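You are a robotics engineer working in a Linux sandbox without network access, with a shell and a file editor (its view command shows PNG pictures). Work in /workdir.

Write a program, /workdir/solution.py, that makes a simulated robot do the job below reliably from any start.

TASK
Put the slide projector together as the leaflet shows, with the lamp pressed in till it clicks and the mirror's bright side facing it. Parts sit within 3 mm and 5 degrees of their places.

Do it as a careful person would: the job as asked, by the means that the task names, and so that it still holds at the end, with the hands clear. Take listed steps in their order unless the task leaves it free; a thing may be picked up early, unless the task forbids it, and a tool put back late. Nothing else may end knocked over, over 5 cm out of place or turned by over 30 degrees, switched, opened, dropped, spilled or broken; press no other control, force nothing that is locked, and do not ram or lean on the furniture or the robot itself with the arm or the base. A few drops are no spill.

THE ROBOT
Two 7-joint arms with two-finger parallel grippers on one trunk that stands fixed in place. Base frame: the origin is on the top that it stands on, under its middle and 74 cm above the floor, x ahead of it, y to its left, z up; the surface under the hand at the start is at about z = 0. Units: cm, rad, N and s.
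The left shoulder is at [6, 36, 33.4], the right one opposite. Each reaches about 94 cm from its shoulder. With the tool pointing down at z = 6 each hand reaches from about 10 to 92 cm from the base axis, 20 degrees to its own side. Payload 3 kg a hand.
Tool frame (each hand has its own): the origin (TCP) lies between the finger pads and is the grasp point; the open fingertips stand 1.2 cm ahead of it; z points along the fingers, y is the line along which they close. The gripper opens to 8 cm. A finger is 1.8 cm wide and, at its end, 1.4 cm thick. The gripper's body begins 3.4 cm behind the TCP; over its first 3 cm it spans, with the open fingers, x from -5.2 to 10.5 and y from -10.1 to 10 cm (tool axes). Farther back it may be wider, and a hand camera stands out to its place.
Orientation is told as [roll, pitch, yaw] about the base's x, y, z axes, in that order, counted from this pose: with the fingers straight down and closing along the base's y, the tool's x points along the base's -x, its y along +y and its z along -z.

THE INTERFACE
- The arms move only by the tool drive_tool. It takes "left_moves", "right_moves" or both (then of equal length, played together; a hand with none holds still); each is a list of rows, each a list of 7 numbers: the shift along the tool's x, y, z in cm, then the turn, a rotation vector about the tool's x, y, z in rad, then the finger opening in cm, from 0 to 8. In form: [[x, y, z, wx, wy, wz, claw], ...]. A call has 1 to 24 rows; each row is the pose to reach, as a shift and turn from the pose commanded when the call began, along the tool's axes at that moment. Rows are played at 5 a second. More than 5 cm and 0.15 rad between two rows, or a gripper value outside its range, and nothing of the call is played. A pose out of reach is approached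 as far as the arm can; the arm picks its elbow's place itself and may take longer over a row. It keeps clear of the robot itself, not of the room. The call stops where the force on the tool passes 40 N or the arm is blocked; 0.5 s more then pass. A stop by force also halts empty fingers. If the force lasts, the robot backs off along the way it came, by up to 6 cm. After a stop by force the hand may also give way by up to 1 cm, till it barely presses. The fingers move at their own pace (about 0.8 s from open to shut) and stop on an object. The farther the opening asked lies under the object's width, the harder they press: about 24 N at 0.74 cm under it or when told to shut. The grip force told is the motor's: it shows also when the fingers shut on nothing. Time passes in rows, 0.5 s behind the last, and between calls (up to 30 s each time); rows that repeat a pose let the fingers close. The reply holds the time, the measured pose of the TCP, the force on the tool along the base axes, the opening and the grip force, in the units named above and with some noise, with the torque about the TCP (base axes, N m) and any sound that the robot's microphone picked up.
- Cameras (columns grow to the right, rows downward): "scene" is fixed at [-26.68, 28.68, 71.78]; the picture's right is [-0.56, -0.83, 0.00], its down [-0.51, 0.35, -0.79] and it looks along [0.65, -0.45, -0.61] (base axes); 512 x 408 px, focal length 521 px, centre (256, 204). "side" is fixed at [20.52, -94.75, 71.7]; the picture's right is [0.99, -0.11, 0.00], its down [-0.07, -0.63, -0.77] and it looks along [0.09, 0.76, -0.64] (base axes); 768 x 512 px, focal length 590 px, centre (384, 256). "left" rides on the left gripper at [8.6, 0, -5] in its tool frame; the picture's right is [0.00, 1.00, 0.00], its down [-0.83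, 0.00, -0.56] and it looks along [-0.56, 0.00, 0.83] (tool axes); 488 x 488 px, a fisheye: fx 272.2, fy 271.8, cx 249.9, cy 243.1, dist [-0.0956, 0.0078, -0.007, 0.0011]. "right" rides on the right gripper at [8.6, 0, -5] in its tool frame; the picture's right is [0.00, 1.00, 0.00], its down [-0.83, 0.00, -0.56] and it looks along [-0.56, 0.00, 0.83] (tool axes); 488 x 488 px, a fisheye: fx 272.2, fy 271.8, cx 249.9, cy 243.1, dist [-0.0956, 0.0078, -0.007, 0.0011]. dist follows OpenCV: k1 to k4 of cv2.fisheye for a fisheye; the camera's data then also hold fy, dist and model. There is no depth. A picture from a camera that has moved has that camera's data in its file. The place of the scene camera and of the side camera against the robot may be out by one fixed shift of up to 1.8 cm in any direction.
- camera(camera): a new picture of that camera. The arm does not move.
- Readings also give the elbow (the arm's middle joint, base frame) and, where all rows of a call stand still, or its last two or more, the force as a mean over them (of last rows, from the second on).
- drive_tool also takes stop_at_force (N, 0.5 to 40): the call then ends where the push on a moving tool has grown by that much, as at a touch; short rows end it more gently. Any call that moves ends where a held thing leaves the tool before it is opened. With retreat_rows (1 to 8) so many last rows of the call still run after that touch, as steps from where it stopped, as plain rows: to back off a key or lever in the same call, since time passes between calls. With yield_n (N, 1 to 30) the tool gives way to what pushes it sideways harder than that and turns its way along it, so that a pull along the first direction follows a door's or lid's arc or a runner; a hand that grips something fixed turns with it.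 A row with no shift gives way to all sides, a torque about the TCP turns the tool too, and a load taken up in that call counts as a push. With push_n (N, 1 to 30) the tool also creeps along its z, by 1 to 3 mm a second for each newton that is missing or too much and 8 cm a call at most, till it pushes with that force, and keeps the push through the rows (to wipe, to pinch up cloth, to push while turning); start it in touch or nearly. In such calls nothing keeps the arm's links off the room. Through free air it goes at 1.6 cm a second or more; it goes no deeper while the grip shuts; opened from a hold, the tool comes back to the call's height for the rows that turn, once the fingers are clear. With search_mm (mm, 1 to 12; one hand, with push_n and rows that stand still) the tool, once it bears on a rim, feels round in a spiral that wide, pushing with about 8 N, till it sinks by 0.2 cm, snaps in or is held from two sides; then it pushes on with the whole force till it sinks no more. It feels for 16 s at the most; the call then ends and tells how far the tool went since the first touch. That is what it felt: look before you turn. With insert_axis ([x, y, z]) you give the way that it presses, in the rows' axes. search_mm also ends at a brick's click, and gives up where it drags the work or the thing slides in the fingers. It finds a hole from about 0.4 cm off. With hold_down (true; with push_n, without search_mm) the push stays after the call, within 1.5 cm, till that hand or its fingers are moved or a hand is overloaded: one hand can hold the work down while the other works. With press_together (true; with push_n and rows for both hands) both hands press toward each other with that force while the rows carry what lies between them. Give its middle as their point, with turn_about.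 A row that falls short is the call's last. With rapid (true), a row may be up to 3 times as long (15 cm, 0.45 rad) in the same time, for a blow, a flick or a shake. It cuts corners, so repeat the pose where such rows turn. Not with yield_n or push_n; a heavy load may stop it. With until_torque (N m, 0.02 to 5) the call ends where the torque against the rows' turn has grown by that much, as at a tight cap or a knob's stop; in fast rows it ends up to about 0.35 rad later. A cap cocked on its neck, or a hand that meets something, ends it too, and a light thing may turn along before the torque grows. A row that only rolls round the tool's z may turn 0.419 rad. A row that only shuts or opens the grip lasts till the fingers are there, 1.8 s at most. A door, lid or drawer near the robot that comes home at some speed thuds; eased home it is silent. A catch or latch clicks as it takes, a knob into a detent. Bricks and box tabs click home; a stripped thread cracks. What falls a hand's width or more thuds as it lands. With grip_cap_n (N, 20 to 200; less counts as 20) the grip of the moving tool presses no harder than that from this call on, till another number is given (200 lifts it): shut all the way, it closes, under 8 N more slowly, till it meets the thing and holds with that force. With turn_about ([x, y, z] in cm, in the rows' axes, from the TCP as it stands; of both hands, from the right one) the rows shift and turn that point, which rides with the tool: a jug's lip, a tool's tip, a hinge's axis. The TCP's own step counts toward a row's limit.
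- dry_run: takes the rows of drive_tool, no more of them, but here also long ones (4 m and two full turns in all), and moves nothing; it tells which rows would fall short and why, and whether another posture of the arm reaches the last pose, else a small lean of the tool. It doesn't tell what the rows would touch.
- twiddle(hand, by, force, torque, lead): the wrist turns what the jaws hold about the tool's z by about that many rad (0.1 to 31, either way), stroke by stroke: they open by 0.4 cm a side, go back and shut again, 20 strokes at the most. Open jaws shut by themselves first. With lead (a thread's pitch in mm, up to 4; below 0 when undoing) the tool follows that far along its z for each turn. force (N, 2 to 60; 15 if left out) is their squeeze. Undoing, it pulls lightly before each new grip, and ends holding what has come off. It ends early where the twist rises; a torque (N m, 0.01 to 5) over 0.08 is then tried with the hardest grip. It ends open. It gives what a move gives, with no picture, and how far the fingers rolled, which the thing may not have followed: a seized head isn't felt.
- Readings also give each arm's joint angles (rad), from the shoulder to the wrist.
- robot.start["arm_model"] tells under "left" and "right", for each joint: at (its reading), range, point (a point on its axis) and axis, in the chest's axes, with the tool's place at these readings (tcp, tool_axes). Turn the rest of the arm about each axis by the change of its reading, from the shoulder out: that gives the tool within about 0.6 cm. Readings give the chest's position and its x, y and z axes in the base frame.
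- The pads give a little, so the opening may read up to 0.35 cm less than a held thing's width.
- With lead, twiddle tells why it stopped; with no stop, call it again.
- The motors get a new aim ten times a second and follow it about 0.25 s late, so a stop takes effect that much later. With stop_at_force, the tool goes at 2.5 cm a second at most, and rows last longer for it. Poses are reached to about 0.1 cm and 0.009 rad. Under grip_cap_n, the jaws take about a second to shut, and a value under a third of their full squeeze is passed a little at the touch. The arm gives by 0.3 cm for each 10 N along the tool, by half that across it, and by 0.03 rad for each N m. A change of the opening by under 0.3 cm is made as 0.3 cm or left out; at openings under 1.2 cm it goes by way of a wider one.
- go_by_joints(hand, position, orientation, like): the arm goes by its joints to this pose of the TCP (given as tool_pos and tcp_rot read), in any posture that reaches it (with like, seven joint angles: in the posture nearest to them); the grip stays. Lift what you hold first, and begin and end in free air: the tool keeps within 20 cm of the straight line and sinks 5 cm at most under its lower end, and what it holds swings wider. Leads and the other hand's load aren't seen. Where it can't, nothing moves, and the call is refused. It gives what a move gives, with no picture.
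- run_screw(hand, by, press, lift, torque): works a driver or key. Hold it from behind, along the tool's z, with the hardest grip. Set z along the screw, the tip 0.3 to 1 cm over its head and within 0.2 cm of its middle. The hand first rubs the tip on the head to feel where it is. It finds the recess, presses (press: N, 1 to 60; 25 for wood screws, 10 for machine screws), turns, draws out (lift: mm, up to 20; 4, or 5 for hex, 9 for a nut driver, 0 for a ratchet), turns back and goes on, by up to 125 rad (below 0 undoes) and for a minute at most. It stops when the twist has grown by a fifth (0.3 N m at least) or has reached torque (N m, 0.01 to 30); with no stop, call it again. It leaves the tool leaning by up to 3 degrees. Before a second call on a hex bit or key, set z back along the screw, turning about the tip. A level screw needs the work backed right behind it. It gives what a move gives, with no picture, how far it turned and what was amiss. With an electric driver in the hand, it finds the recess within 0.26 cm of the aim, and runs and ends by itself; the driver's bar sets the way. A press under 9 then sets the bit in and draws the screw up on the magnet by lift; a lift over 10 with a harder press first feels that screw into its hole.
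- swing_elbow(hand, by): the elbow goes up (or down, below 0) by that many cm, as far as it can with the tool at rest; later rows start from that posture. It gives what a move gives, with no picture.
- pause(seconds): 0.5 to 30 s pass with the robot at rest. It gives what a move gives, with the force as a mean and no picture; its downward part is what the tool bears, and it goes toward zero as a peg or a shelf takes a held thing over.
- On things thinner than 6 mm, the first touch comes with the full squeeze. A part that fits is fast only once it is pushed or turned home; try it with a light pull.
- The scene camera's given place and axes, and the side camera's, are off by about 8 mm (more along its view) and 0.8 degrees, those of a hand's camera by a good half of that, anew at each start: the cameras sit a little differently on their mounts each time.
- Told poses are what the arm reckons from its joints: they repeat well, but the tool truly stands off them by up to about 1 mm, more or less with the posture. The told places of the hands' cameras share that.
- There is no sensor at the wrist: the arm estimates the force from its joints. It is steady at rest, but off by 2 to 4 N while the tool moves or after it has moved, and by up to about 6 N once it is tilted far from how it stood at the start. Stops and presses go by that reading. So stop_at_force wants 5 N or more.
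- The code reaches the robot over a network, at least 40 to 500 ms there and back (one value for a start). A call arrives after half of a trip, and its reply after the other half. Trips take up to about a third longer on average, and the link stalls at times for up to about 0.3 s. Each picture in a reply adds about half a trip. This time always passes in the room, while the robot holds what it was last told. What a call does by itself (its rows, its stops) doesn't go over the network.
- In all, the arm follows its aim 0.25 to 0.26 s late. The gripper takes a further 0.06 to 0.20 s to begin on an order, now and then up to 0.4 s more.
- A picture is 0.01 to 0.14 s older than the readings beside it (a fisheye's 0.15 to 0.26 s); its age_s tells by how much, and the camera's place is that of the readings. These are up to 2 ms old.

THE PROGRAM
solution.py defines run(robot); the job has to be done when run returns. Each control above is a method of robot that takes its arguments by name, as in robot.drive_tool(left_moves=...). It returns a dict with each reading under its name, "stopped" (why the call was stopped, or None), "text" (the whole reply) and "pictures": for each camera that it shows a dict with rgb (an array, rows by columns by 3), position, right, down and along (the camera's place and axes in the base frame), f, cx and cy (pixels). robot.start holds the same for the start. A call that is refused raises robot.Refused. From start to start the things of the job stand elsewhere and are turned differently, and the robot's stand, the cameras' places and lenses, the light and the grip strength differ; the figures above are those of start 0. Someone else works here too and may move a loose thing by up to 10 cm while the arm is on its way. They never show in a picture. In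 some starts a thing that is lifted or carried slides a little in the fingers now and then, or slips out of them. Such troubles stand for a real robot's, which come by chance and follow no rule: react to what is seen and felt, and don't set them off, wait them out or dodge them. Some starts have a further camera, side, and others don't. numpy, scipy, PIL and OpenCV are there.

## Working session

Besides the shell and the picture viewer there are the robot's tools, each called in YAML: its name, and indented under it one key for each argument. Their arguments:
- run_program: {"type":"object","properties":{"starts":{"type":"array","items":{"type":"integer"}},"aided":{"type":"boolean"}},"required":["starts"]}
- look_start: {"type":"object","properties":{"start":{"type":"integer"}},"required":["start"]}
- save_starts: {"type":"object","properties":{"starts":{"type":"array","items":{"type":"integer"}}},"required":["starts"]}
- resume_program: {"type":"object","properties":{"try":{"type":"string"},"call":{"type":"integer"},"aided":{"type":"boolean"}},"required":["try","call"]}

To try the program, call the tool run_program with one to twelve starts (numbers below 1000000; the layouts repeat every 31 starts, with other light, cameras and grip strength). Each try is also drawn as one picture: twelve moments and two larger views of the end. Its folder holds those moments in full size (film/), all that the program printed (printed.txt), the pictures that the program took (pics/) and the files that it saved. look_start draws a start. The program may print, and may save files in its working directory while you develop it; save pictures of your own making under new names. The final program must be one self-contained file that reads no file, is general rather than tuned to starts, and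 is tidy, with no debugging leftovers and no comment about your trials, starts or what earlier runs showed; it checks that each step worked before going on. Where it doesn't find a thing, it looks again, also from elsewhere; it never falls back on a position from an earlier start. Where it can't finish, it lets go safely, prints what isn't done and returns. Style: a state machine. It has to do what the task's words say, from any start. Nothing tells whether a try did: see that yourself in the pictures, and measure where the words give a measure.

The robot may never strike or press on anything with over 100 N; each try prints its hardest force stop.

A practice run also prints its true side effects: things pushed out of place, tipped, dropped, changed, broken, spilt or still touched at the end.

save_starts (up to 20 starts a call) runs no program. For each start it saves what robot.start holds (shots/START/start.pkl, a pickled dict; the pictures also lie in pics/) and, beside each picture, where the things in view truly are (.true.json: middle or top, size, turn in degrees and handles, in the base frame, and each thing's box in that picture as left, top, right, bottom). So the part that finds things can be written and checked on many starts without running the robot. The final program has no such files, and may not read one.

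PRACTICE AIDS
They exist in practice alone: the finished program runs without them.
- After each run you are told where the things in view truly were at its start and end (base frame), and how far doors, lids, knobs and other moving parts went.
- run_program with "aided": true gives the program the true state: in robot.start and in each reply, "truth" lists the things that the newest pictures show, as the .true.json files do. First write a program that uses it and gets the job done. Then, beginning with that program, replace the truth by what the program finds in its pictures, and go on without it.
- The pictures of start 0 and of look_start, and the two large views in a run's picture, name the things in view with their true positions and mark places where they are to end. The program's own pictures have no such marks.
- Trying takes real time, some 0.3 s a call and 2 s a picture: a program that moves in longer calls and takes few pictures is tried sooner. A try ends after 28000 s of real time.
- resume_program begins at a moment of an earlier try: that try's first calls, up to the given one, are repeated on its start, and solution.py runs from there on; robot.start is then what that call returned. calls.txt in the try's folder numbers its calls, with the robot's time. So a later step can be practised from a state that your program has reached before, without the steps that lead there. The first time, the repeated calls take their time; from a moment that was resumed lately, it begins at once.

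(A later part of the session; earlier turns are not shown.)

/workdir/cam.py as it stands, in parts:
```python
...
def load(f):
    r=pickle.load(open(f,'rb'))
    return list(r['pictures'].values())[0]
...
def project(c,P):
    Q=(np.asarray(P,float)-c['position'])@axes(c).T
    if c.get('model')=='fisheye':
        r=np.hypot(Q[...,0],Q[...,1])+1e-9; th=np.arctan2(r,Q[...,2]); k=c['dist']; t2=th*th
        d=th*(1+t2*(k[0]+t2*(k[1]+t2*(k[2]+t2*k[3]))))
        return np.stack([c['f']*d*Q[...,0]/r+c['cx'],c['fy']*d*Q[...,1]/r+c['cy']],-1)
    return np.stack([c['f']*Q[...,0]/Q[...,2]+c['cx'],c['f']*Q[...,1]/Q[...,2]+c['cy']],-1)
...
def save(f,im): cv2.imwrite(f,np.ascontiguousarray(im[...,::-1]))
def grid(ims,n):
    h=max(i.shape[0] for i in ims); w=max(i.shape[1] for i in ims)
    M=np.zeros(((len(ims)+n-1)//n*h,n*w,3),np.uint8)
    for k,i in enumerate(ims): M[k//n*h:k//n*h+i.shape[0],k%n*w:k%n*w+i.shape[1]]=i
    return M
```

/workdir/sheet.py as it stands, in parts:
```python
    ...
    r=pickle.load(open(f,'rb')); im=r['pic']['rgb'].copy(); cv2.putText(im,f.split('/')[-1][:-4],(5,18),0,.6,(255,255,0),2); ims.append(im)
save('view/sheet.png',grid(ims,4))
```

run_program:
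  starts: [3,4,5,7,8,10,12,14,15,17,18,20]
  aided: true

```text
start 3: the program ran to its end; ended at 67 s after 61 calls; force stops 0; side effects: none; picture: runs/009_start3/film.png
truly, at the start (base frame, cm): lamp mirror middle [42.7, 6.5, 4.3], turned -90.0 degrees; condenser lens middle [42.7, -1.5, 4.3], turned -90.0 degrees; heat filter middle [33.7, 6.5, 4.3], turned -90.0 degrees; condenser lens middle [33.7, -1.5, 4.3], turned -90.0 degrees; slide carrier middle [24.7, -1.5, 4.3], turned -90.0 degrees; lens barrel middle [20.4, -35.9, 2.1], turned -121.0 degrees; lamp hood middle [49.3, -53.9, 5.8], turned 168.0 degrees; projector lamp middle [30.1, 13.4, 1.3], turned 101.0 degrees; projector leaflet middle [61.6, -23.2, 13.3], turned -90.0 degrees; projector glass board middle [33.7, 2.5, 1.1], turned -90.0 degrees; projector bed middle [33.7, -25.0, 2.9], turned -90.0 degrees; projector hood board middle [33.4, -53.8, 1.7], turned -93.0 degrees
truly, at the end (base frame, cm): lamp mirror middle [42.7, 6.5, 4.3], turned -90.0 degrees; condenser lens middle [42.7, -1.5, 4.3], turned -90.0 degrees; heat filter middle [33.7, 6.5, 4.3], turned -90.0 degrees; condenser lens middle [33.7, -1.5, 4.3], turned -90.0 degrees; slide carrier middle [24.7, -1.5, 4.3], turned -90.0 degrees; lens barrel middle [20.4, -35.9, 2.1], turned -121.0 degrees; lamp hood middle [49.3, -53.9, 5.8], turned 168.0 degrees; projector lamp middle [30.1, 13.4, 1.3], turned 101.0 degrees; projector glass board middle [33.7, 2.5, 1.1], turned -90.0 degrees; projector bed middle [33.7, -25.0, 2.9], turned -90.0 degrees; projector leaflet middle [61.6, -23.2, 13.3], turned -90.0 degrees

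start 4: the program ran to its end; ended at 68 s after 64 calls; force stops 0; side effects: none; picture: runs/009_start4/film.png
truly, at the start (base frame, cm): lamp mirror middle [42.7, 16.5, 4.3], turned -90.0 degrees; condenser lens middle [42.7, 8.5, 4.3], turned -90.0 degrees; heat filter middle [33.7, 16.5, 4.3], turned -90.0 degrees; condenser lens middle [33.7, 8.5, 4.3], turned -90.0 degrees; slide carrier middle [24.7, 8.5, 4.3], turned -90.0 degrees; lens barrel middle [17.2, -50.8, 2.7], turned -177.0 degrees; lamp hood middle [38.5, -40.4, 5.9], turned 171.0 degrees; projector lamp middle [52.1, 7.9, 1.3], turned -69.0 degrees; projector leaflet middle [60.2, -15.0, 13.3], turned -90.0 degrees; projector bed middle [33.7, -15.0, 2.9], turned -90.0 degrees; projector hood board middle [32.6, -44.7, 1.7], turned -86.0 degrees; record player platter middle [98.5, 36.0, 12.7], turned to -0.0 degrees (shut 0.0, open 360.0)
truly, at the end (base frame, cm): lamp mirror middle [42.7, 16.5, 4.3], turned -90.0 degrees; condenser lens middle [42.7, 8.5, 4.3], turned -90.0 degrees; heat filter middle [33.7, 16.5, 4.3], turned -90.0 degrees; condenser lens middle [33.7, 8.5, 4.3], turned -90.0 degrees; slide carrier middle [24.7, 8.5, 4.3], turned -90.0 degrees; lens barrel middle [17.2, -50.8, 2.7], turned -177.0 degrees; lamp hood middle [38.5, -40.4, 5.9], turned 171.0 degrees; projector lamp middle [52.1, 7.9, 1.3], turned -69.0 degrees; projector glass board middle [33.7, 12.5, 1.1], turned -90.0 degrees; projector bed middle [33.7, -15.0, 2.9], turned -90.0 degrees; projector leaflet middle [60.2, -15.0, 13.3], turned -90.0 degrees
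truly, parts that move: record player platter turns from 0 (shut) to 360 (open) degrees: -0 at the start, -0 to -0 on the way, -0 at the end

start 5: the program ran to its end; ended at 67 s after 63 calls; force stops 0; side effects: none; picture: runs/009_start5/film.png
truly, at the start (base frame, cm): lamp mirror middle [41.9, 6.5, 4.3], turned -88.0 degrees; condenser lens middle [42.1, -1.5, 4.3], turned -88.0 degrees; heat filter middle [32.9, 6.2, 4.3], turned -88.0 degrees; condenser lens middle [33.1, -1.8, 4.3], turned -88.0 degrees; slide carrier middle [24.2, -2.0, 4.3], turned -88.0 degrees; lens barrel middle [20.5, -58.4, 2.9], turned 119.0 degrees; lamp hood middle [46.5, -57.2, 5.8], turned -168.0 degrees; projector lamp middle [25.6, 12.0, 1.6], turned 128.0 degrees; projector bed middle [33.7, -25.0, 2.9], turned -90.0 degrees; projector hood board middle [31.2, -54.0, 1.7], turned -91.0 degrees; projector leaflet middle [61.2, -25.0, 13.3], turned -90.0 degrees; projector glass board middle [33.0, 2.2, 1.1], turned -88.0 degrees
truly, at the end (base frame, cm): lamp mirror middle [41.9, 6.5, 4.3], turned -88.0 degrees; condenser lens middle [42.1, -1.5, 4.3], turned -88.0 degrees; heat filter middle [32.9, 6.2, 4.3], turned -88.0 degrees; condenser lens middle [33.1, -1.8, 4.3], turned -88.0 degrees; slide carrier middle [24.2, -2.0, 4.3], turned -88.0 degrees; lens barrel middle [20.5, -58.4, 2.9], turned 119.0 degrees; lamp hood middle [46.5, -57.2, 5.8], turned -168.0 degrees; projector lamp middle [25.6, 12.0, 1.6], turned 128.0 degrees; projector glass board middle [33.0, 2.2, 1.1], turned -88.0 degrees; projector bed middle [33.7, -25.0, 2.9], turned -90.0 degrees; projector leaflet middle [61.2, -25.0, 13.3], turned -90.0 degrees;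 barograph pen board middle [50.7, 3.8, -19.1], turned -90.0 degrees

start 7: the program ran to its end; ended at 71 s after 63 calls; force stops 0; side effects: none; picture: runs/009_start7/film.png
truly, at the start (base frame, cm): lamp mirror middle [42.7, 16.5, 4.3], turned -90.0 degrees; condenser lens middle [42.7, 8.5, 4.3], turned -90.0 degrees; heat filter middle [33.7, 16.5, 4.3], turned -90.0 degrees; condenser lens middle [33.7, 8.5, 4.3], turned -90.0 degrees; slide carrier middle [24.7, 8.5, 4.3], turned -90.0 degrees; lens barrel middle [44.2, -25.7, 2.1], turned 90.0 degrees; lamp hood middle [44.9, -54.0, 5.8], turned -15.0 degrees; projector lamp middle [48.3, 25.2, 1.3], turned 100.0 degrees; projector leaflet middle [60.1, -14.8, 13.3], turned -91.0 degrees; projector bed middle [33.7, -15.0, 2.9], turned -90.0 degrees; projector hood board middle [31.5, -47.0, 1.7], turned -97.0 degrees; projector glass board middle [33.7, 12.5, 1.1], turned -90.0 degrees
truly, at the end (base frame, cm): lamp mirror middle [42.7, 16.5, 4.3], turned -90.0 degrees; condenser lens middle [42.7, 8.5, 4.3], turned -90.0 degrees; heat filter middle [33.7, 16.5, 4.3], turned -90.0 degrees; condenser lens middle [33.7, 8.5, 4.3], turned -90.0 degrees; slide carrier middle [24.7, 8.5, 4.3], turned -90.0 degrees; lens barrel middle [44.2, -25.7, 2.1], turned 90.0 degrees; lamp hood middle [44.9, -54.0, 5.8], turned -15.0 degrees; projector lamp middle [48.3, 25.2, 1.3], turned 100.0 degrees; projector glass board middle [33.7, 12.5, 1.1], turned -90.0 degrees; projector bed middle [33.7, -15.0, 2.9], turned -90.0 degrees; projector leaflet middle [60.1, -14.8, 13.3], turned -91.0 degrees

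start 8: the program ran to its end; ended at 74 s after 64 calls; force stops 0; side effects: none; picture: runs/009_start8/film.png
truly, at the start (base frame, cm): lamp mirror middle [42.0, 16.8, 4.3], turned -88.0 degrees; condenser lens middle [42.2, 8.8, 4.3], turned -88.0 degrees; heat filter middle [33.0, 16.5, 4.3], turned -88.0 degrees; condenser lens middle [33.3, 8.5, 4.3], turned -88.0 degrees; slide carrier middle [24.3, 8.3, 4.3], turned -88.0 degrees; lens barrel middle [16.1, -20.7, 2.1], turned -172.0 degrees; lamp hood middle [39.6, -49.6, 5.9], turned -54.0 degrees; projector lamp middle [42.7, 26.4, 1.3], turned 171.0 degrees; projector leaflet middle [61.0, -15.7, 13.3], turned -90.0 degrees; projector bed middle [33.7, -15.0, 2.9], turned -90.0 degrees; projector hood board middle [33.5, -47.0, 1.7], turned -88.0 degrees; projector glass board middle [33.1, 12.5, 1.1], turned -88.0 degrees
truly, at the end (base frame, cm): lamp mirror middle [42.0, 16.8, 4.3], turned -88.0 degrees; condenser lens middle [42.2, 8.8, 4.3], turned -88.0 degrees; heat filter middle [33.0, 16.5, 4.3], turned -88.0 degrees; condenser lens middle [33.3, 8.5, 4.3], turned -88.0 degrees; slide carrier middle [24.3, 8.3, 4.3], turned -88.0 degrees; lens barrel middle [16.1, -20.7, 2.1], turned -172.0 degrees; lamp hood middle [39.6, -49.6, 5.9], turned -54.0 degrees; projector lamp middle [42.7, 26.4, 1.3], turned 171.0 degrees; projector glass board middle [33.1, 12.5, 1.1], turned -88.0 degrees; projector bed middle [33.7, -15.0, 2.9], turned -90.0 degrees; projector leaflet middle [61.0, -15.7, 13.3], turned -90.0 degrees

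start 10: the program ran to its end; ended at 77 s after 63 calls; force stops 0; side effects: none; picture: runs/009_start10/film.png
truly, at the start (base frame, cm): lamp mirror middle [42.7, 6.5, 4.3], turned -90.0 degrees; condenser lens middle [42.7, -1.5, 4.3], turned -90.0 degrees; heat filter middle [33.7, 6.5, 4.3], turned -90.0 degrees; condenser lens middle [33.7, -1.5, 4.3], turned -90.0 degrees; slide carrier middle [24.7, -1.5, 4.3], turned -90.0 degrees; lens barrel middle [45.2, -35.9, 2.1], turned 96.0 degrees; lamp hood middle [36.7, -63.2, 5.8], turned 50.0 degrees; projector lamp middle [17.5, -13.3, 1.3], turned 59.0 degrees; projector leaflet middle [60.2, -25.0, 13.3], turned -90.0 degrees; projector hood board middle [33.1, -56.8, 1.7], turned -85.0 degrees; projector glass board middle [33.7, 2.5, 1.1], turned -90.0 degrees; projector bed middle [33.7, -25.0, 2.9], turned -90.0 degrees
truly, at the end (base frame, cm): lamp mirror middle [42.7, 6.5, 4.3], turned -90.0 degrees; condenser lens middle [42.7, -1.5, 4.3], turned -90.0 degrees; heat filter middle [33.7, 6.5, 4.3], turned -90.0 degrees; condenser lens middle [33.7, -1.5, 4.3], turned -90.0 degrees; slide carrier middle [24.7, -1.5, 4.3], turned -90.0 degrees; lens barrel middle [45.2, -35.9, 2.1], turned 96.0 degrees; lamp hood middle [36.7, -63.2, 5.8], turned 50.0 degrees; projector lamp middle [17.5, -13.3, 1.3], turned 59.0 degrees; projector glass board middle [33.7, 2.5, 1.1], turned -90.0 degrees; projector bed middle [33.7, -25.0, 2.9], turned -90.0 degrees; projector leaflet middle [60.2, -25.0, 13.3], turned -90.0 degrees

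start 12: the program ran to its end; ended at 67 s after 60 calls; force stops 0; side effects: none; picture: runs/009_start12/film.png
truly, at the start (base frame, cm): lamp mirror middle [42.7, 16.5, 4.3], turned -90.0 degrees; condenser lens middle [42.7, 8.5, 4.3], turned -90.0 degrees; heat filter middle [33.7, 16.5, 4.3], turned -90.0 degrees; condenser lens middle [33.7, 8.5, 4.3], turned -90.0 degrees; slide carrier middle [24.7, 8.5, 4.3], turned -90.0 degrees; lens barrel middle [23.2, -38.9, 2.9], turned 170.0 degrees; lamp hood middle [45.5, -47.8, 5.8], turned 177.0 degrees; projector lamp middle [43.4, 22.5, 1.7], turned 53.0 degrees; projector leaflet middle [60.8, -15.0, 13.3], turned -90.0 degrees; projector hood board middle [32.4, -46.6, 1.7], turned -80.0 degrees; record player platter middle [98.5, 36.0, 12.7], turned to -0.0 degrees (shut 0.0, open 360.0); projector bed middle [33.7, -15.0, 2.9], turned -90.0 degrees; projector glass board middle [33.7, 12.5, 1.1], turned -90.0 degrees
truly, at the end (base frame, cm): lamp mirror middle [42.7, 16.5, 4.3], turned -90.0 degrees; condenser lens middle [42.7, 8.5, 4.3], turned -90.0 degrees; heat filter middle [33.7, 16.5, 4.3], turned -90.0 degrees; condenser lens middle [33.7, 8.5, 4.3], turned -90.0 degrees; slide carrier middle [24.7, 8.5, 4.3], turned -90.0 degrees; lens barrel middle [23.2, -38.9, 2.9], turned 170.0 degrees; lamp hood middle [45.5, -47.8, 5.8], turned 177.0 degrees; projector lamp middle [43.4, 22.5, 1.7], turned 53.0 degrees; projector glass board middle [33.7, 12.5, 1.1], turned -90.0 degrees; projector bed middle [33.7, -15.0, 2.9], turned -90.0 degrees; projector leaflet middle [60.8, -15.0, 13.3], turned -90.0 degrees; barograph pen board middle [50.7, 13.8, -19.1],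 turned -90.0 degrees; brass pillar middle [61.2, 15.3, -15.4], turned -90.0 degrees; brass pillar middle [61.2, 21.3, -15.4], turned -90.0 degrees
truly, parts that move: record player platter turns from 0 (shut) to 360 (open) degrees: -0 at the start, -0 to -0 on the way, -0 at the end
': 0, 'foot_top_z': [-20.0, -10.8]} {'name': 'brass pillar', 'centre': [61.2, 21.3, -15.4], 'size': [1.8, 1.8, 9.2], 'yaw': -90.0, 'tilt': 0, 'foot_top_z': [-20.0, -10.8]}
MOVED brass pillar {'name': 'brass pillar', 'centre': [61.2, 21.3, -15.4], 'size': [1.8, 1.8, 9.2], 'yaw': -90.0, 'tilt': 0, 'foot_top_z': [-20.0, -10.8]} {'name': 'brass pillar', 'centre': [61.2, 15.3, -15.4], 'size': [1.8, 1.8, 9.2], 'yaw': -90.0, 'tilt': 0, 'foot_top_z': [-20.0, -10.8]}
MOVED brass pillar {'name': 'brass pillar', 'centre': [61.2, 15.3, -15.4], 'size': [1.8, 1.8, 9.2], 'yaw': -90.0, 'tilt': 0, 'foot_top_z': [-20.0, -10.8]} {'name': 'brass pillar', 'centre': [61.2, 21.3, -15.4], 'size': [1.8, 1.8, 9.2], 'yaw': -90.0, 'tilt': 0, 'foot_top_z': [-20.0, -10.8]}
MOVED brass pillar {'name': 'brass pillar', 'centre': [61.2, 21.3, -15.4], 'size': [1.8, 1.8, 9.2], 'yaw': -90.0, 'tilt': 0, 'foot_top_z': [-20.0, -10.8]} {'name': 'brass pillar', 'centre': [61.2, 15.3, -15.4], 'size': [1.8, 1.8, 9.2], 'yaw': -90.0, 'tilt': 0, 'foot_top_z': [-20.0, -10.8]}
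MOVED brass pillar {'name': 'brass pillar', 'centre': [61.2, 15.3, -15.4], 'size': [1.8, 1.8, 9.2], 'yaw': -90.0, 'tilt': 0, 'foot_top_z': [-20.0, -10.8]} {'name': 'brass pillar', 'centre': [61.2, 21.3, -15.4], 'size': [1.8, 1.8, 9.2], 'yaw': -90.0, 'tilt': 0, 'foot_top_z': [-20.0, -10.8]}
MOVED brass pillar {'name': 'brass pillar', 'centre': [61.2, 21.3, -15.4], 'size': [1.8, 1.8, 9.2], 'yaw': -90.0, 'tilt': 0, 'foot_top_z': [-20.0, -10.8]} {'name': 'brass pillar', 'centre': [61.2, 15.3, -15.4], 'size': [1.8, 1.8, 9.2], 'yaw': -90.0, 'tilt': 0, 'foot_top_z': [-20.0, -10.8]}
MOVED brass pillar {'name': 'brass pillar', 'centre': [61.2, 15.3, -15.4], 'size': [1.8, 1.8, 9.2], 'yaw': -90.0, 'tilt': 0, 'foot_top_z': [-20.0, -10.8]} {'name': 'brass pillar', 'centre': [61.2, 21.3, -15.4], 'size': [1.8, 1.8, 9.2], 'yaw': -90.0, 'tilt': 0, 'foot_top_z': [-20.0, -10.8]}
MOVED brass pillar {'name': 'brass pillar', 'centre': [61.2, 21.3, -15.4], 'size': [1.8, 1.8, 9.2], 'yaw': -90.0, 'tilt': 0, 'foot_top_z': [-20.0, -10.8]} {'name': 'brass pillar', 'centre': [61.2, 15.3, -15.4], 'size': [1.8, 1.8, 9.2], 'yaw': -90.0, 'tilt': 0, 'foot_top_z': [-20.0, -10.8]}
MOVED brass pillar {'name': 'brass pillar', 'centre': [61.2, 15.3, -15.4], 'size': [1.8, 1.8, 9.2], 'yaw': -90.0, 'tilt': 0, 'foot_top_z': [-20.0, -10.8]} {'name': 'brass pillar', 'centre': [61.2, 21.3, -15.4], 'size': [1.8, 1.8, 9.2], 'yaw': -90.0, 'tilt': 0, 'foot_top_z': [-20.0, -10.8]}

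start 14: the program ran to its end; ended at 76 s after 63 calls; force stops 0; side effects: none; picture: runs/009_start14/film.png
truly, at the start (base frame, cm): lamp mirror middle [40.7, 11.2, 4.3], turned -96.0 degrees; condenser lens middle [39.9, 3.3, 4.3], turned -96.0 degrees; heat filter middle [31.7, 12.1, 4.3], turned -96.0 degrees; condenser lens middle [30.9, 4.2, 4.3], turned -96.0 degrees; slide carrier middle [22.0, 5.1, 4.3], turned -96.0 degrees; lens barrel middle [19.1, -28.3, 2.1], turned 96.0 degrees; lamp hood middle [27.1, -47.5, 5.9], turned 71.0 degrees; projector lamp middle [46.3, -12.9, 1.3], turned -160.0 degrees; projector leaflet middle [60.8, -21.8, 13.3], turned -88.0 degrees; projector bed middle [33.7, -20.0, 2.9], turned -90.0 degrees; projector hood board middle [33.3, -49.7, 1.7], turned -92.0 degrees; projector glass board middle [31.3, 8.2, 1.1], turned -96.0 degrees
truly, at the end (base frame, cm): lamp mirror middle [40.7, 11.2, 4.3], turned -96.0 degrees; condenser lens middle [39.9, 3.3, 4.3], turned -96.0 degrees; heat filter middle [31.7, 12.1, 4.3], turned -96.0 degrees; condenser lens middle [30.9, 4.2, 4.3], turned -96.0 degrees; slide carrier middle [22.0, 5.1, 4.3], turned -96.0 degrees; lens barrel middle [19.1, -28.3, 2.1], turned 96.0 degrees; lamp hood middle [27.1, -47.5, 5.9], turned 71.0 degrees; projector lamp middle [46.3, -12.9, 1.3], turned -160.0 degrees; projector glass board middle [31.3, 8.2, 1.1], turned -96.0 degrees; projector bed middle [33.7, -20.0, 2.9], turned -90.0 degrees; projector leaflet middle [60.8, -21.8, 13.3], turned -88.0 degrees
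TROUBLE the left arm refuses a move: it found no way there; nothing moved [0.796 0.682 0.164 1.497 0.271 1.255 0.813] [ 1.191  0.849  0.079  1.177 -0.285  1.515 -0.466]

start 15: the program ran to its end; ended at 78 s after 67 calls; force stops 0; side effects: none; picture: runs/009_start15/film.png
truly, at the start (base frame, cm): lamp mirror middle [32.7, 6.5, 4.3], turned -90.0 degrees; condenser lens middle [32.7, -1.5, 4.3], turned -90.0 degrees; heat filter middle [23.7, 6.5, 4.3], turned -90.0 degrees; condenser lens middle [23.7, -1.5, 4.3], turned -90.0 degrees; slide carrier middle [14.7, -1.5, 4.3], turned -90.0 degrees; lens barrel middle [34.9, -28.7, 2.1], turned -166.0 degrees; lamp hood middle [30.5, -60.8, 5.8], turned -69.0 degrees; projector lamp middle [33.2, -9.5, 1.3], turned -67.0 degrees; projector leaflet middle [51.2, -23.8, 13.3], turned -89.0 degrees; projector hood board middle [23.4, -54.7, 1.7], turned -87.0 degrees; projector glass board middle [23.7, 2.5, 1.1], turned -90.0 degrees; projector bed middle [23.7, -25.0, 2.9], turned -90.0 degrees
truly, at the end (base frame, cm): lamp mirror middle [32.7, 6.5, 4.3], turned -90.0 degrees; condenser lens middle [32.7, -1.5, 4.3], turned -90.0 degrees; heat filter middle [23.7, 6.5, 4.3], turned -90.0 degrees; condenser lens middle [23.7, -1.5, 4.3], turned -90.0 degrees; slide carrier middle [14.7, -1.5, 4.3], turned -90.0 degrees; lens barrel middle [34.9, -28.7, 2.1], turned -166.0 degrees; lamp hood middle [30.5, -60.8, 5.8], turned -69.0 degrees; projector lamp middle [33.2, -9.5, 1.3], turned -67.0 degrees; projector glass board middle [23.7, 2.5, 1.1], turned -90.0 degrees; projector bed middle [23.7, -25.0, 2.9], turned -90.0 degrees; projector leaflet middle [51.2, -23.8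, 13.3], turned -89.0 degrees

start 17: the program ran to its end; ended at 83 s after 63 calls; force stops 0; side effects: none; picture: runs/009_start17/film.png
truly, at the start (base frame, cm): lamp mirror middle [42.7, 16.5, 4.3], turned -90.0 degrees; condenser lens middle [42.7, 8.5, 4.3], turned -90.0 degrees; heat filter middle [33.7, 16.5, 4.3], turned -90.0 degrees; condenser lens middle [33.7, 8.5, 4.3], turned -90.0 degrees; slide carrier middle [24.7, 8.5, 4.3], turned -90.0 degrees; lens barrel middle [45.1, -28.9, 2.1], turned -162.0 degrees; lamp hood middle [18.0, -19.1, 5.1], turned 96.0 degrees; projector lamp middle [38.1, 25.3, 1.3], turned 5.0 degrees; projector leaflet middle [61.1, -17.9, 13.3], turned -92.0 degrees; projector bed middle [33.7, -15.0, 2.9], turned -90.0 degrees; projector hood board middle [31.7, -47.3, 1.7], turned -85.0 degrees; record player platter middle [98.5, 36.0, 12.7], turned to -0.0 degrees (shut 0.0, open 360.0)
truly, at the end (base frame, cm): lamp mirror middle [42.7, 16.5, 4.3], turned -90.0 degrees; condenser lens middle [42.7, 8.5, 4.3], turned -90.0 degrees; heat filter middle [33.7, 16.5, 4.3], turned -90.0 degrees; condenser lens middle [33.7, 8.5, 4.3], turned -90.0 degrees; slide carrier middle [24.7, 8.5, 4.3], turned -90.0 degrees; lens barrel middle [45.1, -28.9, 2.1], turned -162.0 degrees; lamp hood middle [18.0, -19.1, 5.1], turned 96.0 degrees; projector lamp middle [38.1, 25.3, 1.3], turned 5.0 degrees; projector glass board middle [33.7, 12.5, 1.1], turned -90.0 degrees; projector bed middle [33.7, -15.0, 2.9], turned -90.0 degrees; projector leaflet middle [61.1, -17.9, 13.3], turned -92.0 degrees
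truly, parts that move: record player platter turns from 0 (shut) to 360 (open) degrees: -0 at the start, -0 to -0 on the way, -0 at the end

start 18: the program ran to its end; ended at 81 s after 61 calls; force stops 0; side effects: none; picture: runs/009_start18/film.png
truly, at the start (base frame, cm): lamp mirror middle [42.0, 17.1, 4.3], turned -90.0 degrees; condenser lens middle [42.0, 9.1, 4.3], turned -90.0 degrees; heat filter middle [33.0, 17.1, 4.3], turned -90.0 degrees; condenser lens middle [33.0, 9.1, 4.3], turned -90.0 degrees; slide carrier middle [24.0, 9.2, 4.3], turned -90.0 degrees; lens barrel middle [19.5, -28.8, 2.1], turned -167.0 degrees; lamp hood middle [35.2, -49.4, 5.8], turned 105.0 degrees; projector lamp middle [30.3, 5.7, 2.1], turned 175.0 degrees; projector leaflet middle [60.2, -15.4, 13.3], turned -88.0 degrees; projector hood board middle [32.1, -44.5, 1.7], turned -87.0 degrees; projector bed middle [33.7, -15.0, 2.9], turned -90.0 degrees
truly, at the end (base frame, cm): lamp mirror middle [42.0, 17.1, 4.3], turned -90.0 degrees; condenser lens middle [42.0, 9.1, 4.3], turned -90.0 degrees; heat filter middle [33.0, 17.1, 4.3], turned -90.0 degrees; condenser lens middle [33.0, 9.1, 4.3], turned -90.0 degrees; slide carrier middle [24.0, 9.2, 4.3], turned -90.0 degrees; lens barrel middle [19.5, -28.8, 2.1], turned -167.0 degrees; lamp hood middle [35.2, -49.4, 5.8], turned 105.0 degrees; projector lamp middle [30.3, 5.7, 2.1], turned 175.0 degrees; projector glass board middle [33.0, 13.1, 1.1], turned -90.0 degrees; projector bed middle [33.7, -15.0, 2.9], turned -90.0 degrees; projector leaflet middle [60.2, -15.4, 13.3], turned -88.0 degrees

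start 20: the program ran to its end; ended at 77 s after 64 calls; force stops 0; side effects: none; picture: runs/009_start20/film.png
truly, at the start (base frame, cm): lamp mirror middle [41.5, 5.8, 4.3], turned -96.0 degrees; condenser lens middle [40.7, -2.2, 4.3], turned -96.0 degrees; heat filter middle [32.6, 6.7, 4.3], turned -96.0 degrees; condenser lens middle [31.8, -1.3, 4.3], turned -96.0 degrees; slide carrier middle [22.8, -0.4, 4.3], turned -96.0 degrees; lens barrel middle [18.7, -18.0, 2.1], turned 28.0 degrees; lamp hood middle [32.3, -64.2, 5.7], turned 4.0 degrees; projector lamp middle [15.6, 17.4, 1.3], turned -70.0 degrees; projector hood board middle [33.5, -53.0, 1.7], turned -87.0 degrees; projector leaflet middle [61.3, -26.6, 13.3], turned -89.0 degrees; projector glass board middle [32.2, 2.7, 1.1], turned -96.0 degrees; projector bed middle [33.7, -25.0, 2.9], turned -90.0 degrees; record player platter middle [98.5, 26.0, 12.7], turned to -0.0 degrees (shut 0.0, open 360.0)
truly, at the end (base frame, cm): lamp mirror middle [41.5, 5.8, 4.3], turned -96.0 degrees; condenser lens middle [40.7, -2.2, 4.3], turned -96.0 degrees; heat filter middle [32.6, 6.7, 4.3], turned -96.0 degrees; condenser lens middle [31.8, -1.3, 4.3], turned -96.0 degrees; slide carrier middle [22.8, -0.4, 4.3], turned -96.0 degrees; lens barrel middle [18.7, -18.0, 2.1], turned 28.0 degrees; lamp hood middle [32.3, -64.2, 5.7], turned 4.0 degrees; projector lamp middle [15.6, 17.4, 1.3], turned -70.0 degrees; projector glass board middle [32.2, 2.7, 1.1], turned -96.0 degrees; projector bed middle [33.7, -25.0, 2.9], turned -90.0 degrees; projector leaflet middle [61.3, -26.6, 13.3], turned -89.0 degrees
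truly, parts that move: record player platter turns from 0 (shut) to 360 (open) degrees: -0 at the start, -0 to -0 on the way, -0 at the end
```

```bash
cd /workdir && cat > data.py <<'E'
import glob,pickle,re
RUNS=sorted(glob.glob('/workdir/runs/00[689]_start*'),key=lambda d:int(d.split('start')[-1]))
def views(d,*tags):
    out=[]
    for f in sorted(glob.glob(d+'/v*.pkl')):
        tag=f.split('_')[-1][:-4]
        if tags and tag not in tags: continue
        r=pickle.load(open(f,'rb')); r['tag']=tag; r['file']=f; out.append(r)
    return out
def truth(d):
    T={}
    for t in views(d)[-1]['truth']: T.setdefault(t['name'],[]).append(t)
    return T
E
python3 - <<'E'
from data import *; from cam import *
ims=[]
for d in RUNS:
    n=d.split('start')[-1]
    for tag in ('lamp','barrel'):
        v=views(d,tag)
        if not v: continue
        r=v[0]; t=truth(d)['projector lamp' if tag=='lamp' else 'lens barrel'][0]
        u=project(r['pic'],t['centre']).astype(int); im=r['pic']['rgb'][max(0,u[1]-75):u[1]+75,max(0,u[0]-75):u[0]+75]
        im=cv2.resize(im,(240,240),interpolation=cv2.INTER_CUBIC); cv2.putText(im,n,(5,18),0,.6,(255,255,0),2); ims.append(im)
save('view/sheet.png',grid(ims,8))
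print(truth(RUNS[0]))
E
```

```text
{'lamp mirror': [{'name': 'lamp mirror', 'centre': [34.5, 12.5, 4.3], 'size': [0.8, 5.6, 7.0], 'yaw': -85.0, 'tilt': 0, 'foot_top_z': [0.8, 7.8]}], 'condenser lens': [{'name': 'condenser lens', 'centre': [35.2, 4.6, 4.3], 'size': [1.2, 5.6, 7.0], 'yaw': -85.0, 'tilt': 0, 'foot_top_z': [0.8, 7.8]}, {'name': 'condenser lens', 'centre': [26.3, 3.7, 4.3], 'size': [1.2, 5.6, 7.0], 'yaw': -85.0, 'tilt': 0, 'foot_top_z': [0.8, 7.8]}], 'heat filter': [{'name': 'heat filter', 'centre': [25.6, 11.7, 4.3], 'size': [0.6, 5.6, 7.0], 'yaw': -85.0, 'tilt': 0, 'foot_top_z': [0.8, 7.8]}], 'slide carrier': [{'name': 'slide carrier', 'centre': [17.3, 2.9, 4.3], 'size': [0.9, 5.6, 7.0], 'yaw': -85.0, 'tilt': 0, 'foot_top_z': [0.8, 7.8]}], 'lens barrel': [{'name': 'lens barrel', 'centre': [34.7, -40.3, 2.9], 'size': [6.8, 4.3, 4.3], 'yaw': 0.0, 'tilt': 1, 'foot_top_z': [0.7, 5.1]}], 'lamp hood': [{'name': 'lamp hood', 'centre': [39.7, -53.9, 5.8], 'size': [17.1, 7.0, 10.1], 'yaw': -161.0, 'tilt': 0, 'foot_top_z': [0.8, 10.9]}], 'projector lamp': [{'name': 'projector lamp', 'centre': [43.3, 9.4, 1.3], 'size': [2.6, 2.6, 6.7], 'yaw': -129.0, 'tilt': 90, 'foot_top_z': [0.0, 2.6]}], 'projector leaflet': [{'name': 'projector leaflet', 'centre': [55.5, -21.5, 13.3], 'size': [42.0, 19.3, 26.5], 'yaw': -91.0, 'tilt': 0, 'foot_top_z': [0.0, 26.5]}], 'projector hood board': [{'name': 'projector hood board', 'centre': [28.6, -47.5, 1.7], 'size': [20.0, 30.0, 3.4], 'yaw': -91.0, 'tilt': 0, 'foot_top_z': [0.0, 3.4]}], 'projector glass board': [{'name': 'projector glass board', 'centre': [25.9, 7.7, 1.1], 'size': [16.0, 30.0, 2.2], 'yaw': -85.0, 'tilt': 0, 'foot_top_z': [0.0, 2.2]}], 'projector bed': [{'name': 'projector bed', 'centre': [28.7, -20.0, 2.9], 'size': [31.0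, 11.0, 5.7], 'yaw': -90.0, 'tilt': 0, 'foot_top_z': [0.0, 5.7]}]}
```

View /workdir/view/sheet.png

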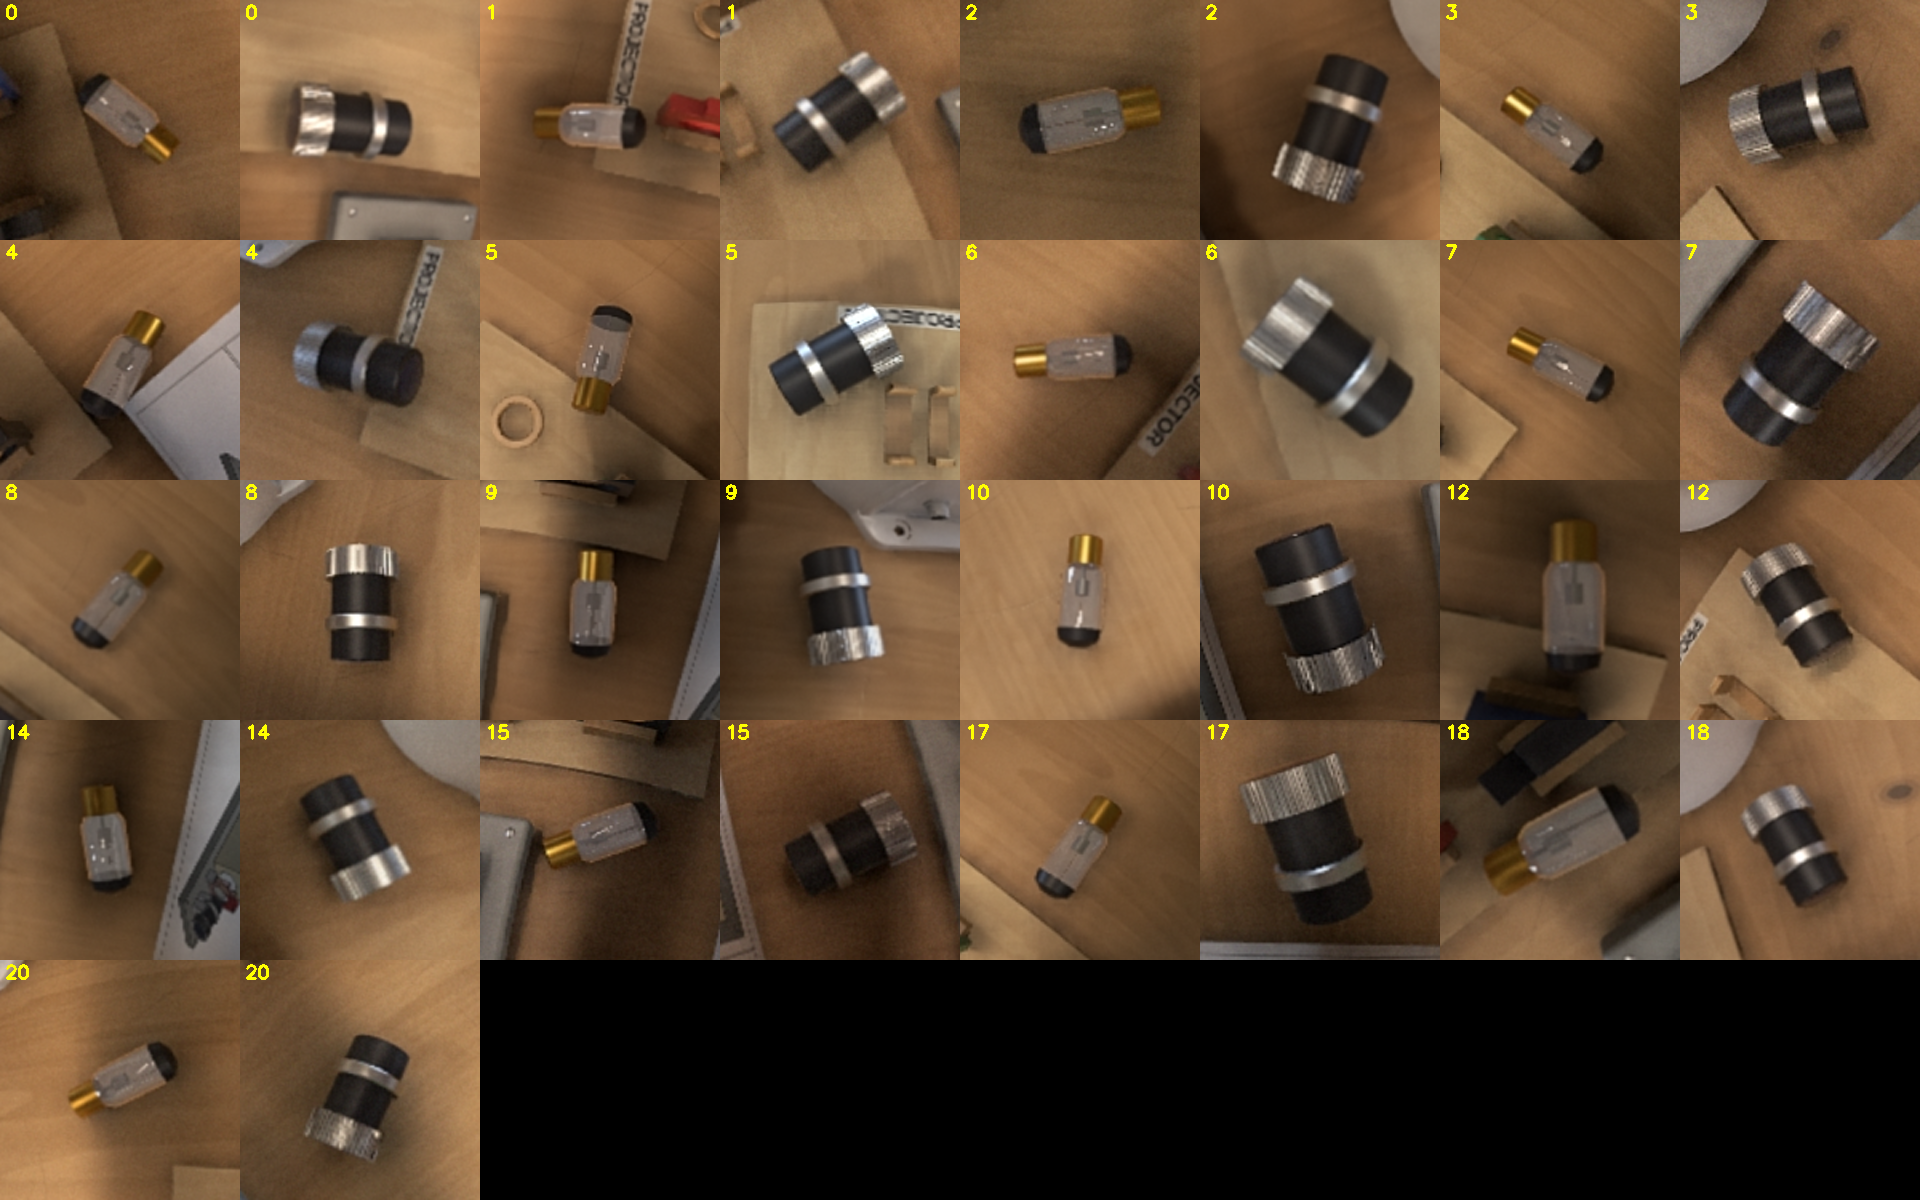

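```bash
cd /workdir && python3 - <<'E'
from data import *; from cam import *
np.set_printoptions(precision=2,suppress=True,linewidth=220)
r=views(RUNS[0])[0]; print({k:v for k,v in r['pic'].items() if k!='rgb'})
for d in RUNS[:9]:
    for side in ('left','right'):
        o=[]
        for r in views(d):
            if r['side']!=side: continue
            im=cv2.blur(r['pic']['rgb'].astype(np.float32),(3,3))+2; l=np.log(im[:330]); a=l[...,0]-l[...,1]; b=l[...,1]-l[...,2]
            w=(a>.28)&(a<.6)&(b>.25)&(b<.8)&(l[...,1]>3)
            g=np.log(im[450:475,200:290].reshape(-1,3).mean(0))
            o.append('%.2f %.2f %3d|%.2f %.2f %3d'%(np.median(a[w]),np.median(b[w]),np.exp(np.median(l[...,1][w])),g[0]-g[1],g[1]-g[2],np.exp(g[1])))
        print(d[-7:],side[0],'  '.join(o[:8]))
E
```

```text
{'position': array([33.19, 17.92, 44.08]), 'right': array([0.39, 0.92, 0.  ]), 'down': array([ 0.9 , -0.38,  0.2 ]), 'along': array([ 0.18, -0.07, -0.98]), 'f': 272.2, 'cx': 249.9, 'cy': 243.1, 'fy': 271.8, 'dist': array([-0.1 ,  0.01, -0.01,  0.  ]), 'model': 'fisheye', 'age_s': 0.173}
_start0 l 0.36 0.49  84|0.08 0.03 149  0.36 0.49  87|0.10 0.06 115  0.36 0.48  96|0.06 0.00 152  0.36 0.48  87|0.14 0.13 121  0.37 0.48  83|0.13 0.13 115  0.36 0.48  88|0.11 0.18  87  0.35 0.46  75|0.20 0.27  83  0.35 0.48  95|0.06 0.03 121
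_start0 r 0.33 0.41 117|0.05 -0.01 192  0.34 0.43 115|0.08 0.02 164  0.35 0.44 109|0.05 -0.02 150  0.35 0.44 110|0.05 -0.01 163  0.37 0.46  92|0.10 0.06 148  0.33 0.41 125|0.02 -0.05 168  0.33 0.41 116|0.13 0.10 137  0.34 0.42 103|0.12 0.08 140
_start1 l 0.35 0.45 111|0.07 0.02 188  0.35 0.44 116|0.08 0.03 159  0.35 0.44 115|0.05 -0.01 191  0.35 0.44 116|0.11 0.09 143  0.36 0.45 114|0.12 0.11 147  0.34 0.42 112|0.09 0.07 119  0.33 0.42 107|0.12 0.09 118  0.35 0.46 104|0.06 0.03 137
_start1 r 0.32 0.42 102|0.08 0.02 145  0.33 0.44 102|0.08 0.05 136  0.34 0.46  84|0.05 0.01 125  0.34 0.46  89|0.12 0.12 123  0.35 0.46  95|0.14 0.11 106  0.33 0.43  91|0.14 0.13  96  0.32 0.42 100|0.17 0.19  87  0.34 0.45 100|0.10 0.07 136
_start2 l 0.31 0.45 117|0.04 0.11 149  0.31 0.44 111|0.11 0.14 133  0.31 0.44 113|0.08 0.06 112  0.31 0.45 109|0.09 0.11 126  0.31 0.47  92|0.13 0.21 112  0.31 0.47  85|0.16 0.25 100  0.31 0.46 119|0.12 0.11 160  0.32 0.46 113|0.11 0.11 136
_start2 r 0.34 0.45 110|0.10 0.09 170  0.35 0.46 112|0.11 0.11 191  0.37 0.48 106|0.11 0.09 176  0.37 0.52 112|0.10 0.10 159  0.36 0.47 105|0.13 0.08 116  0.34 0.44 116|0.03 -0.04 191  0.33 0.43 124|0.08 0.06 177  0.36 0.47  84|0.14 0.11  94
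_start3 l 0.32 0.46  92|0.01 -0.02 137  0.33 0.47  88|0.06 0.04 112  0.32 0.45  99|0.06 0.01 118  0.33 0.46  83|0.09 0.06  88  0.33 0.46  73|0.10 0.15  86  0.33 0.47  88|0.02 0.01 116  0.33 0.49  77|0.01 -0.04 123  0.33 0.48  83|0.01 -0.02 133
_start3 r 0.31 0.41 108|0.32 0.21  73  0.32 0.43  97|0.08 0.07 134  0.34 0.44  91|0.04 0.03 128  0.33 0.44  89|0.21 0.25 117  0.34 0.45  83|0.12 0.08  96  0.31 0.42 113|0.08 0.07 152  0.31 0.42 104|0.01 0.14 114  0.32 0.42  98|0.18 0.26 151
_start4 l 0.35 0.45 102|0.10 0.02 148  0.35 0.45 105|0.10 0.03 127  0.35 0.44 123|0.06 -0.03 154  0.35 0.45 110|0.14 0.14 126  0.36 0.46  96|0.14 0.11 113  0.35 0.46  92|0.17 0.20  98  0.33 0.44  77|0.18 0.19  99  0.34 0.45 100|0.10 0.04 127
_start4 r 0.30 0.40 121|0.01 -0.06 219  0.31 0.43 104|0.05 -0.01 169  0.32 0.43 102|-0.04 -0.11 180  0.33 0.46  94|0.03 -0.00 149  0.32 0.44 115|0.07 0.01 130  0.32 0.44 106|0.08 0.06 141  0.32 0.42  96|0.13 0.12 102  0.30 0.39 101|0.10 0.07 139
_start5 l 0.34 0.44  98|0.05 0.00 150  0.34 0.44 101|0.09 0.04 121  0.33 0.42 121|0.09 0.02 133  0.34 0.43 106|0.12 0.08 106  0.34 0.43 103|0.12 0.14 117  0.34 0.45  93|0.05 0.02 115  0.33 0.44 105|0.04 -0.03 153  0.34 0.45 109|0.04 -0.02 165
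_start5 r 0.29 0.42 109|-0.00 -0.04 179  0.29 0.42  96|0.00 -0.02 145  0.29 0.43  94|0.05 0.03 119  0.30 0.43  81|0.03 0.01 117  0.29 0.42  76|0.06 0.07 116  0.29 0.39  77|-0.01 -0.03 136  0.29 0.44  90|0.06 0.04 110  0.28 0.41  98|-0.02 -0.05 162
_start6 l 0.34 0.45  99|0.08 0.01 147  0.34 0.46  99|0.08 0.02 126  0.35 0.45 113|0.04 -0.02 161  0.35 0.46  90|0.13 0.13 112  0.35 0.46  96|0.11 0.12 127  0.33 0.42  96|0.07 0.01 120  0.32 0.42 107|0.10 0.04 119  0.34 0.46  92|0.08 0.04 122
_start6 r 0.29 0.41 118|-0.03 -0.07 211  0.29 0.41 108|0.01 -0.03 183  0.30 0.42  86|-0.06 -0.11 177  0.30 0.44  89|0.01 -0.01 168  0.30 0.43  94|0.02 -0.00 127  0.29 0.41  77|-0.06 -0.11 160  0.30 0.41 100|-0.02 -0.06 184  0.29 0.43 111|-0.03 -0.09 160
_start7 l 0.34 0.46  88|0.04 -0.02 142  0.33 0.45  97|0.06 0.01 126  0.34 0.45 102|0.02 -0.04 163  0.34 0.45 100|0.09 0.07 121  0.34 0.45 102|0.08 0.11 133  0.33 0.46  82|0.02 0.00 120  0.32 0.44  81|0.08 0.07 101  0.33 0.46  94|0.02 -0.02 123
_start7 r 0.31 0.37 121|0.02 -0.07 213  0.32 0.39 117|0.05 -0.03 179  0.33 0.40 117|-0.03 -0.12 186  0.34 0.41  95|0.05 -0.02 152  0.33 0.40 115|0.07 -0.01 121  0.32 0.40 104|0.10 0.04 111  0.31 0.37 116|0.15 0.11 104  0.34 0.42 102|0.08 -0.01 113
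_start8 l 0.31 0.44  88|0.02 -0.01 174  0.31 0.44  90|0.03 -0.01 136  0.31 0.43 101|0.00 -0.04 185  0.31 0.43  92|0.06 0.06 133  0.32 0.44 104|0.07 0.07 134  0.30 0.44  76|0.01 0.01 121  0.29 0.40  87|0.07 0.17  86  0.31 0.44  86|0.00 -0.01 131
_start8 r 0.30 0.40 120|0.02 -0.02 216  0.31 0.42 106|0.05 0.02 164  0.32 0.43  94|-0.02 -0.06 160  0.33 0.45  95|0.04 0.01 144  0.33 0.44  99|0.07 0.04 112  0.32 0.43 105|0.08 0.07 118  0.30 0.40  98|0.14 0.14  88  0.31 0.41 101|-0.02 -0.06 156
```

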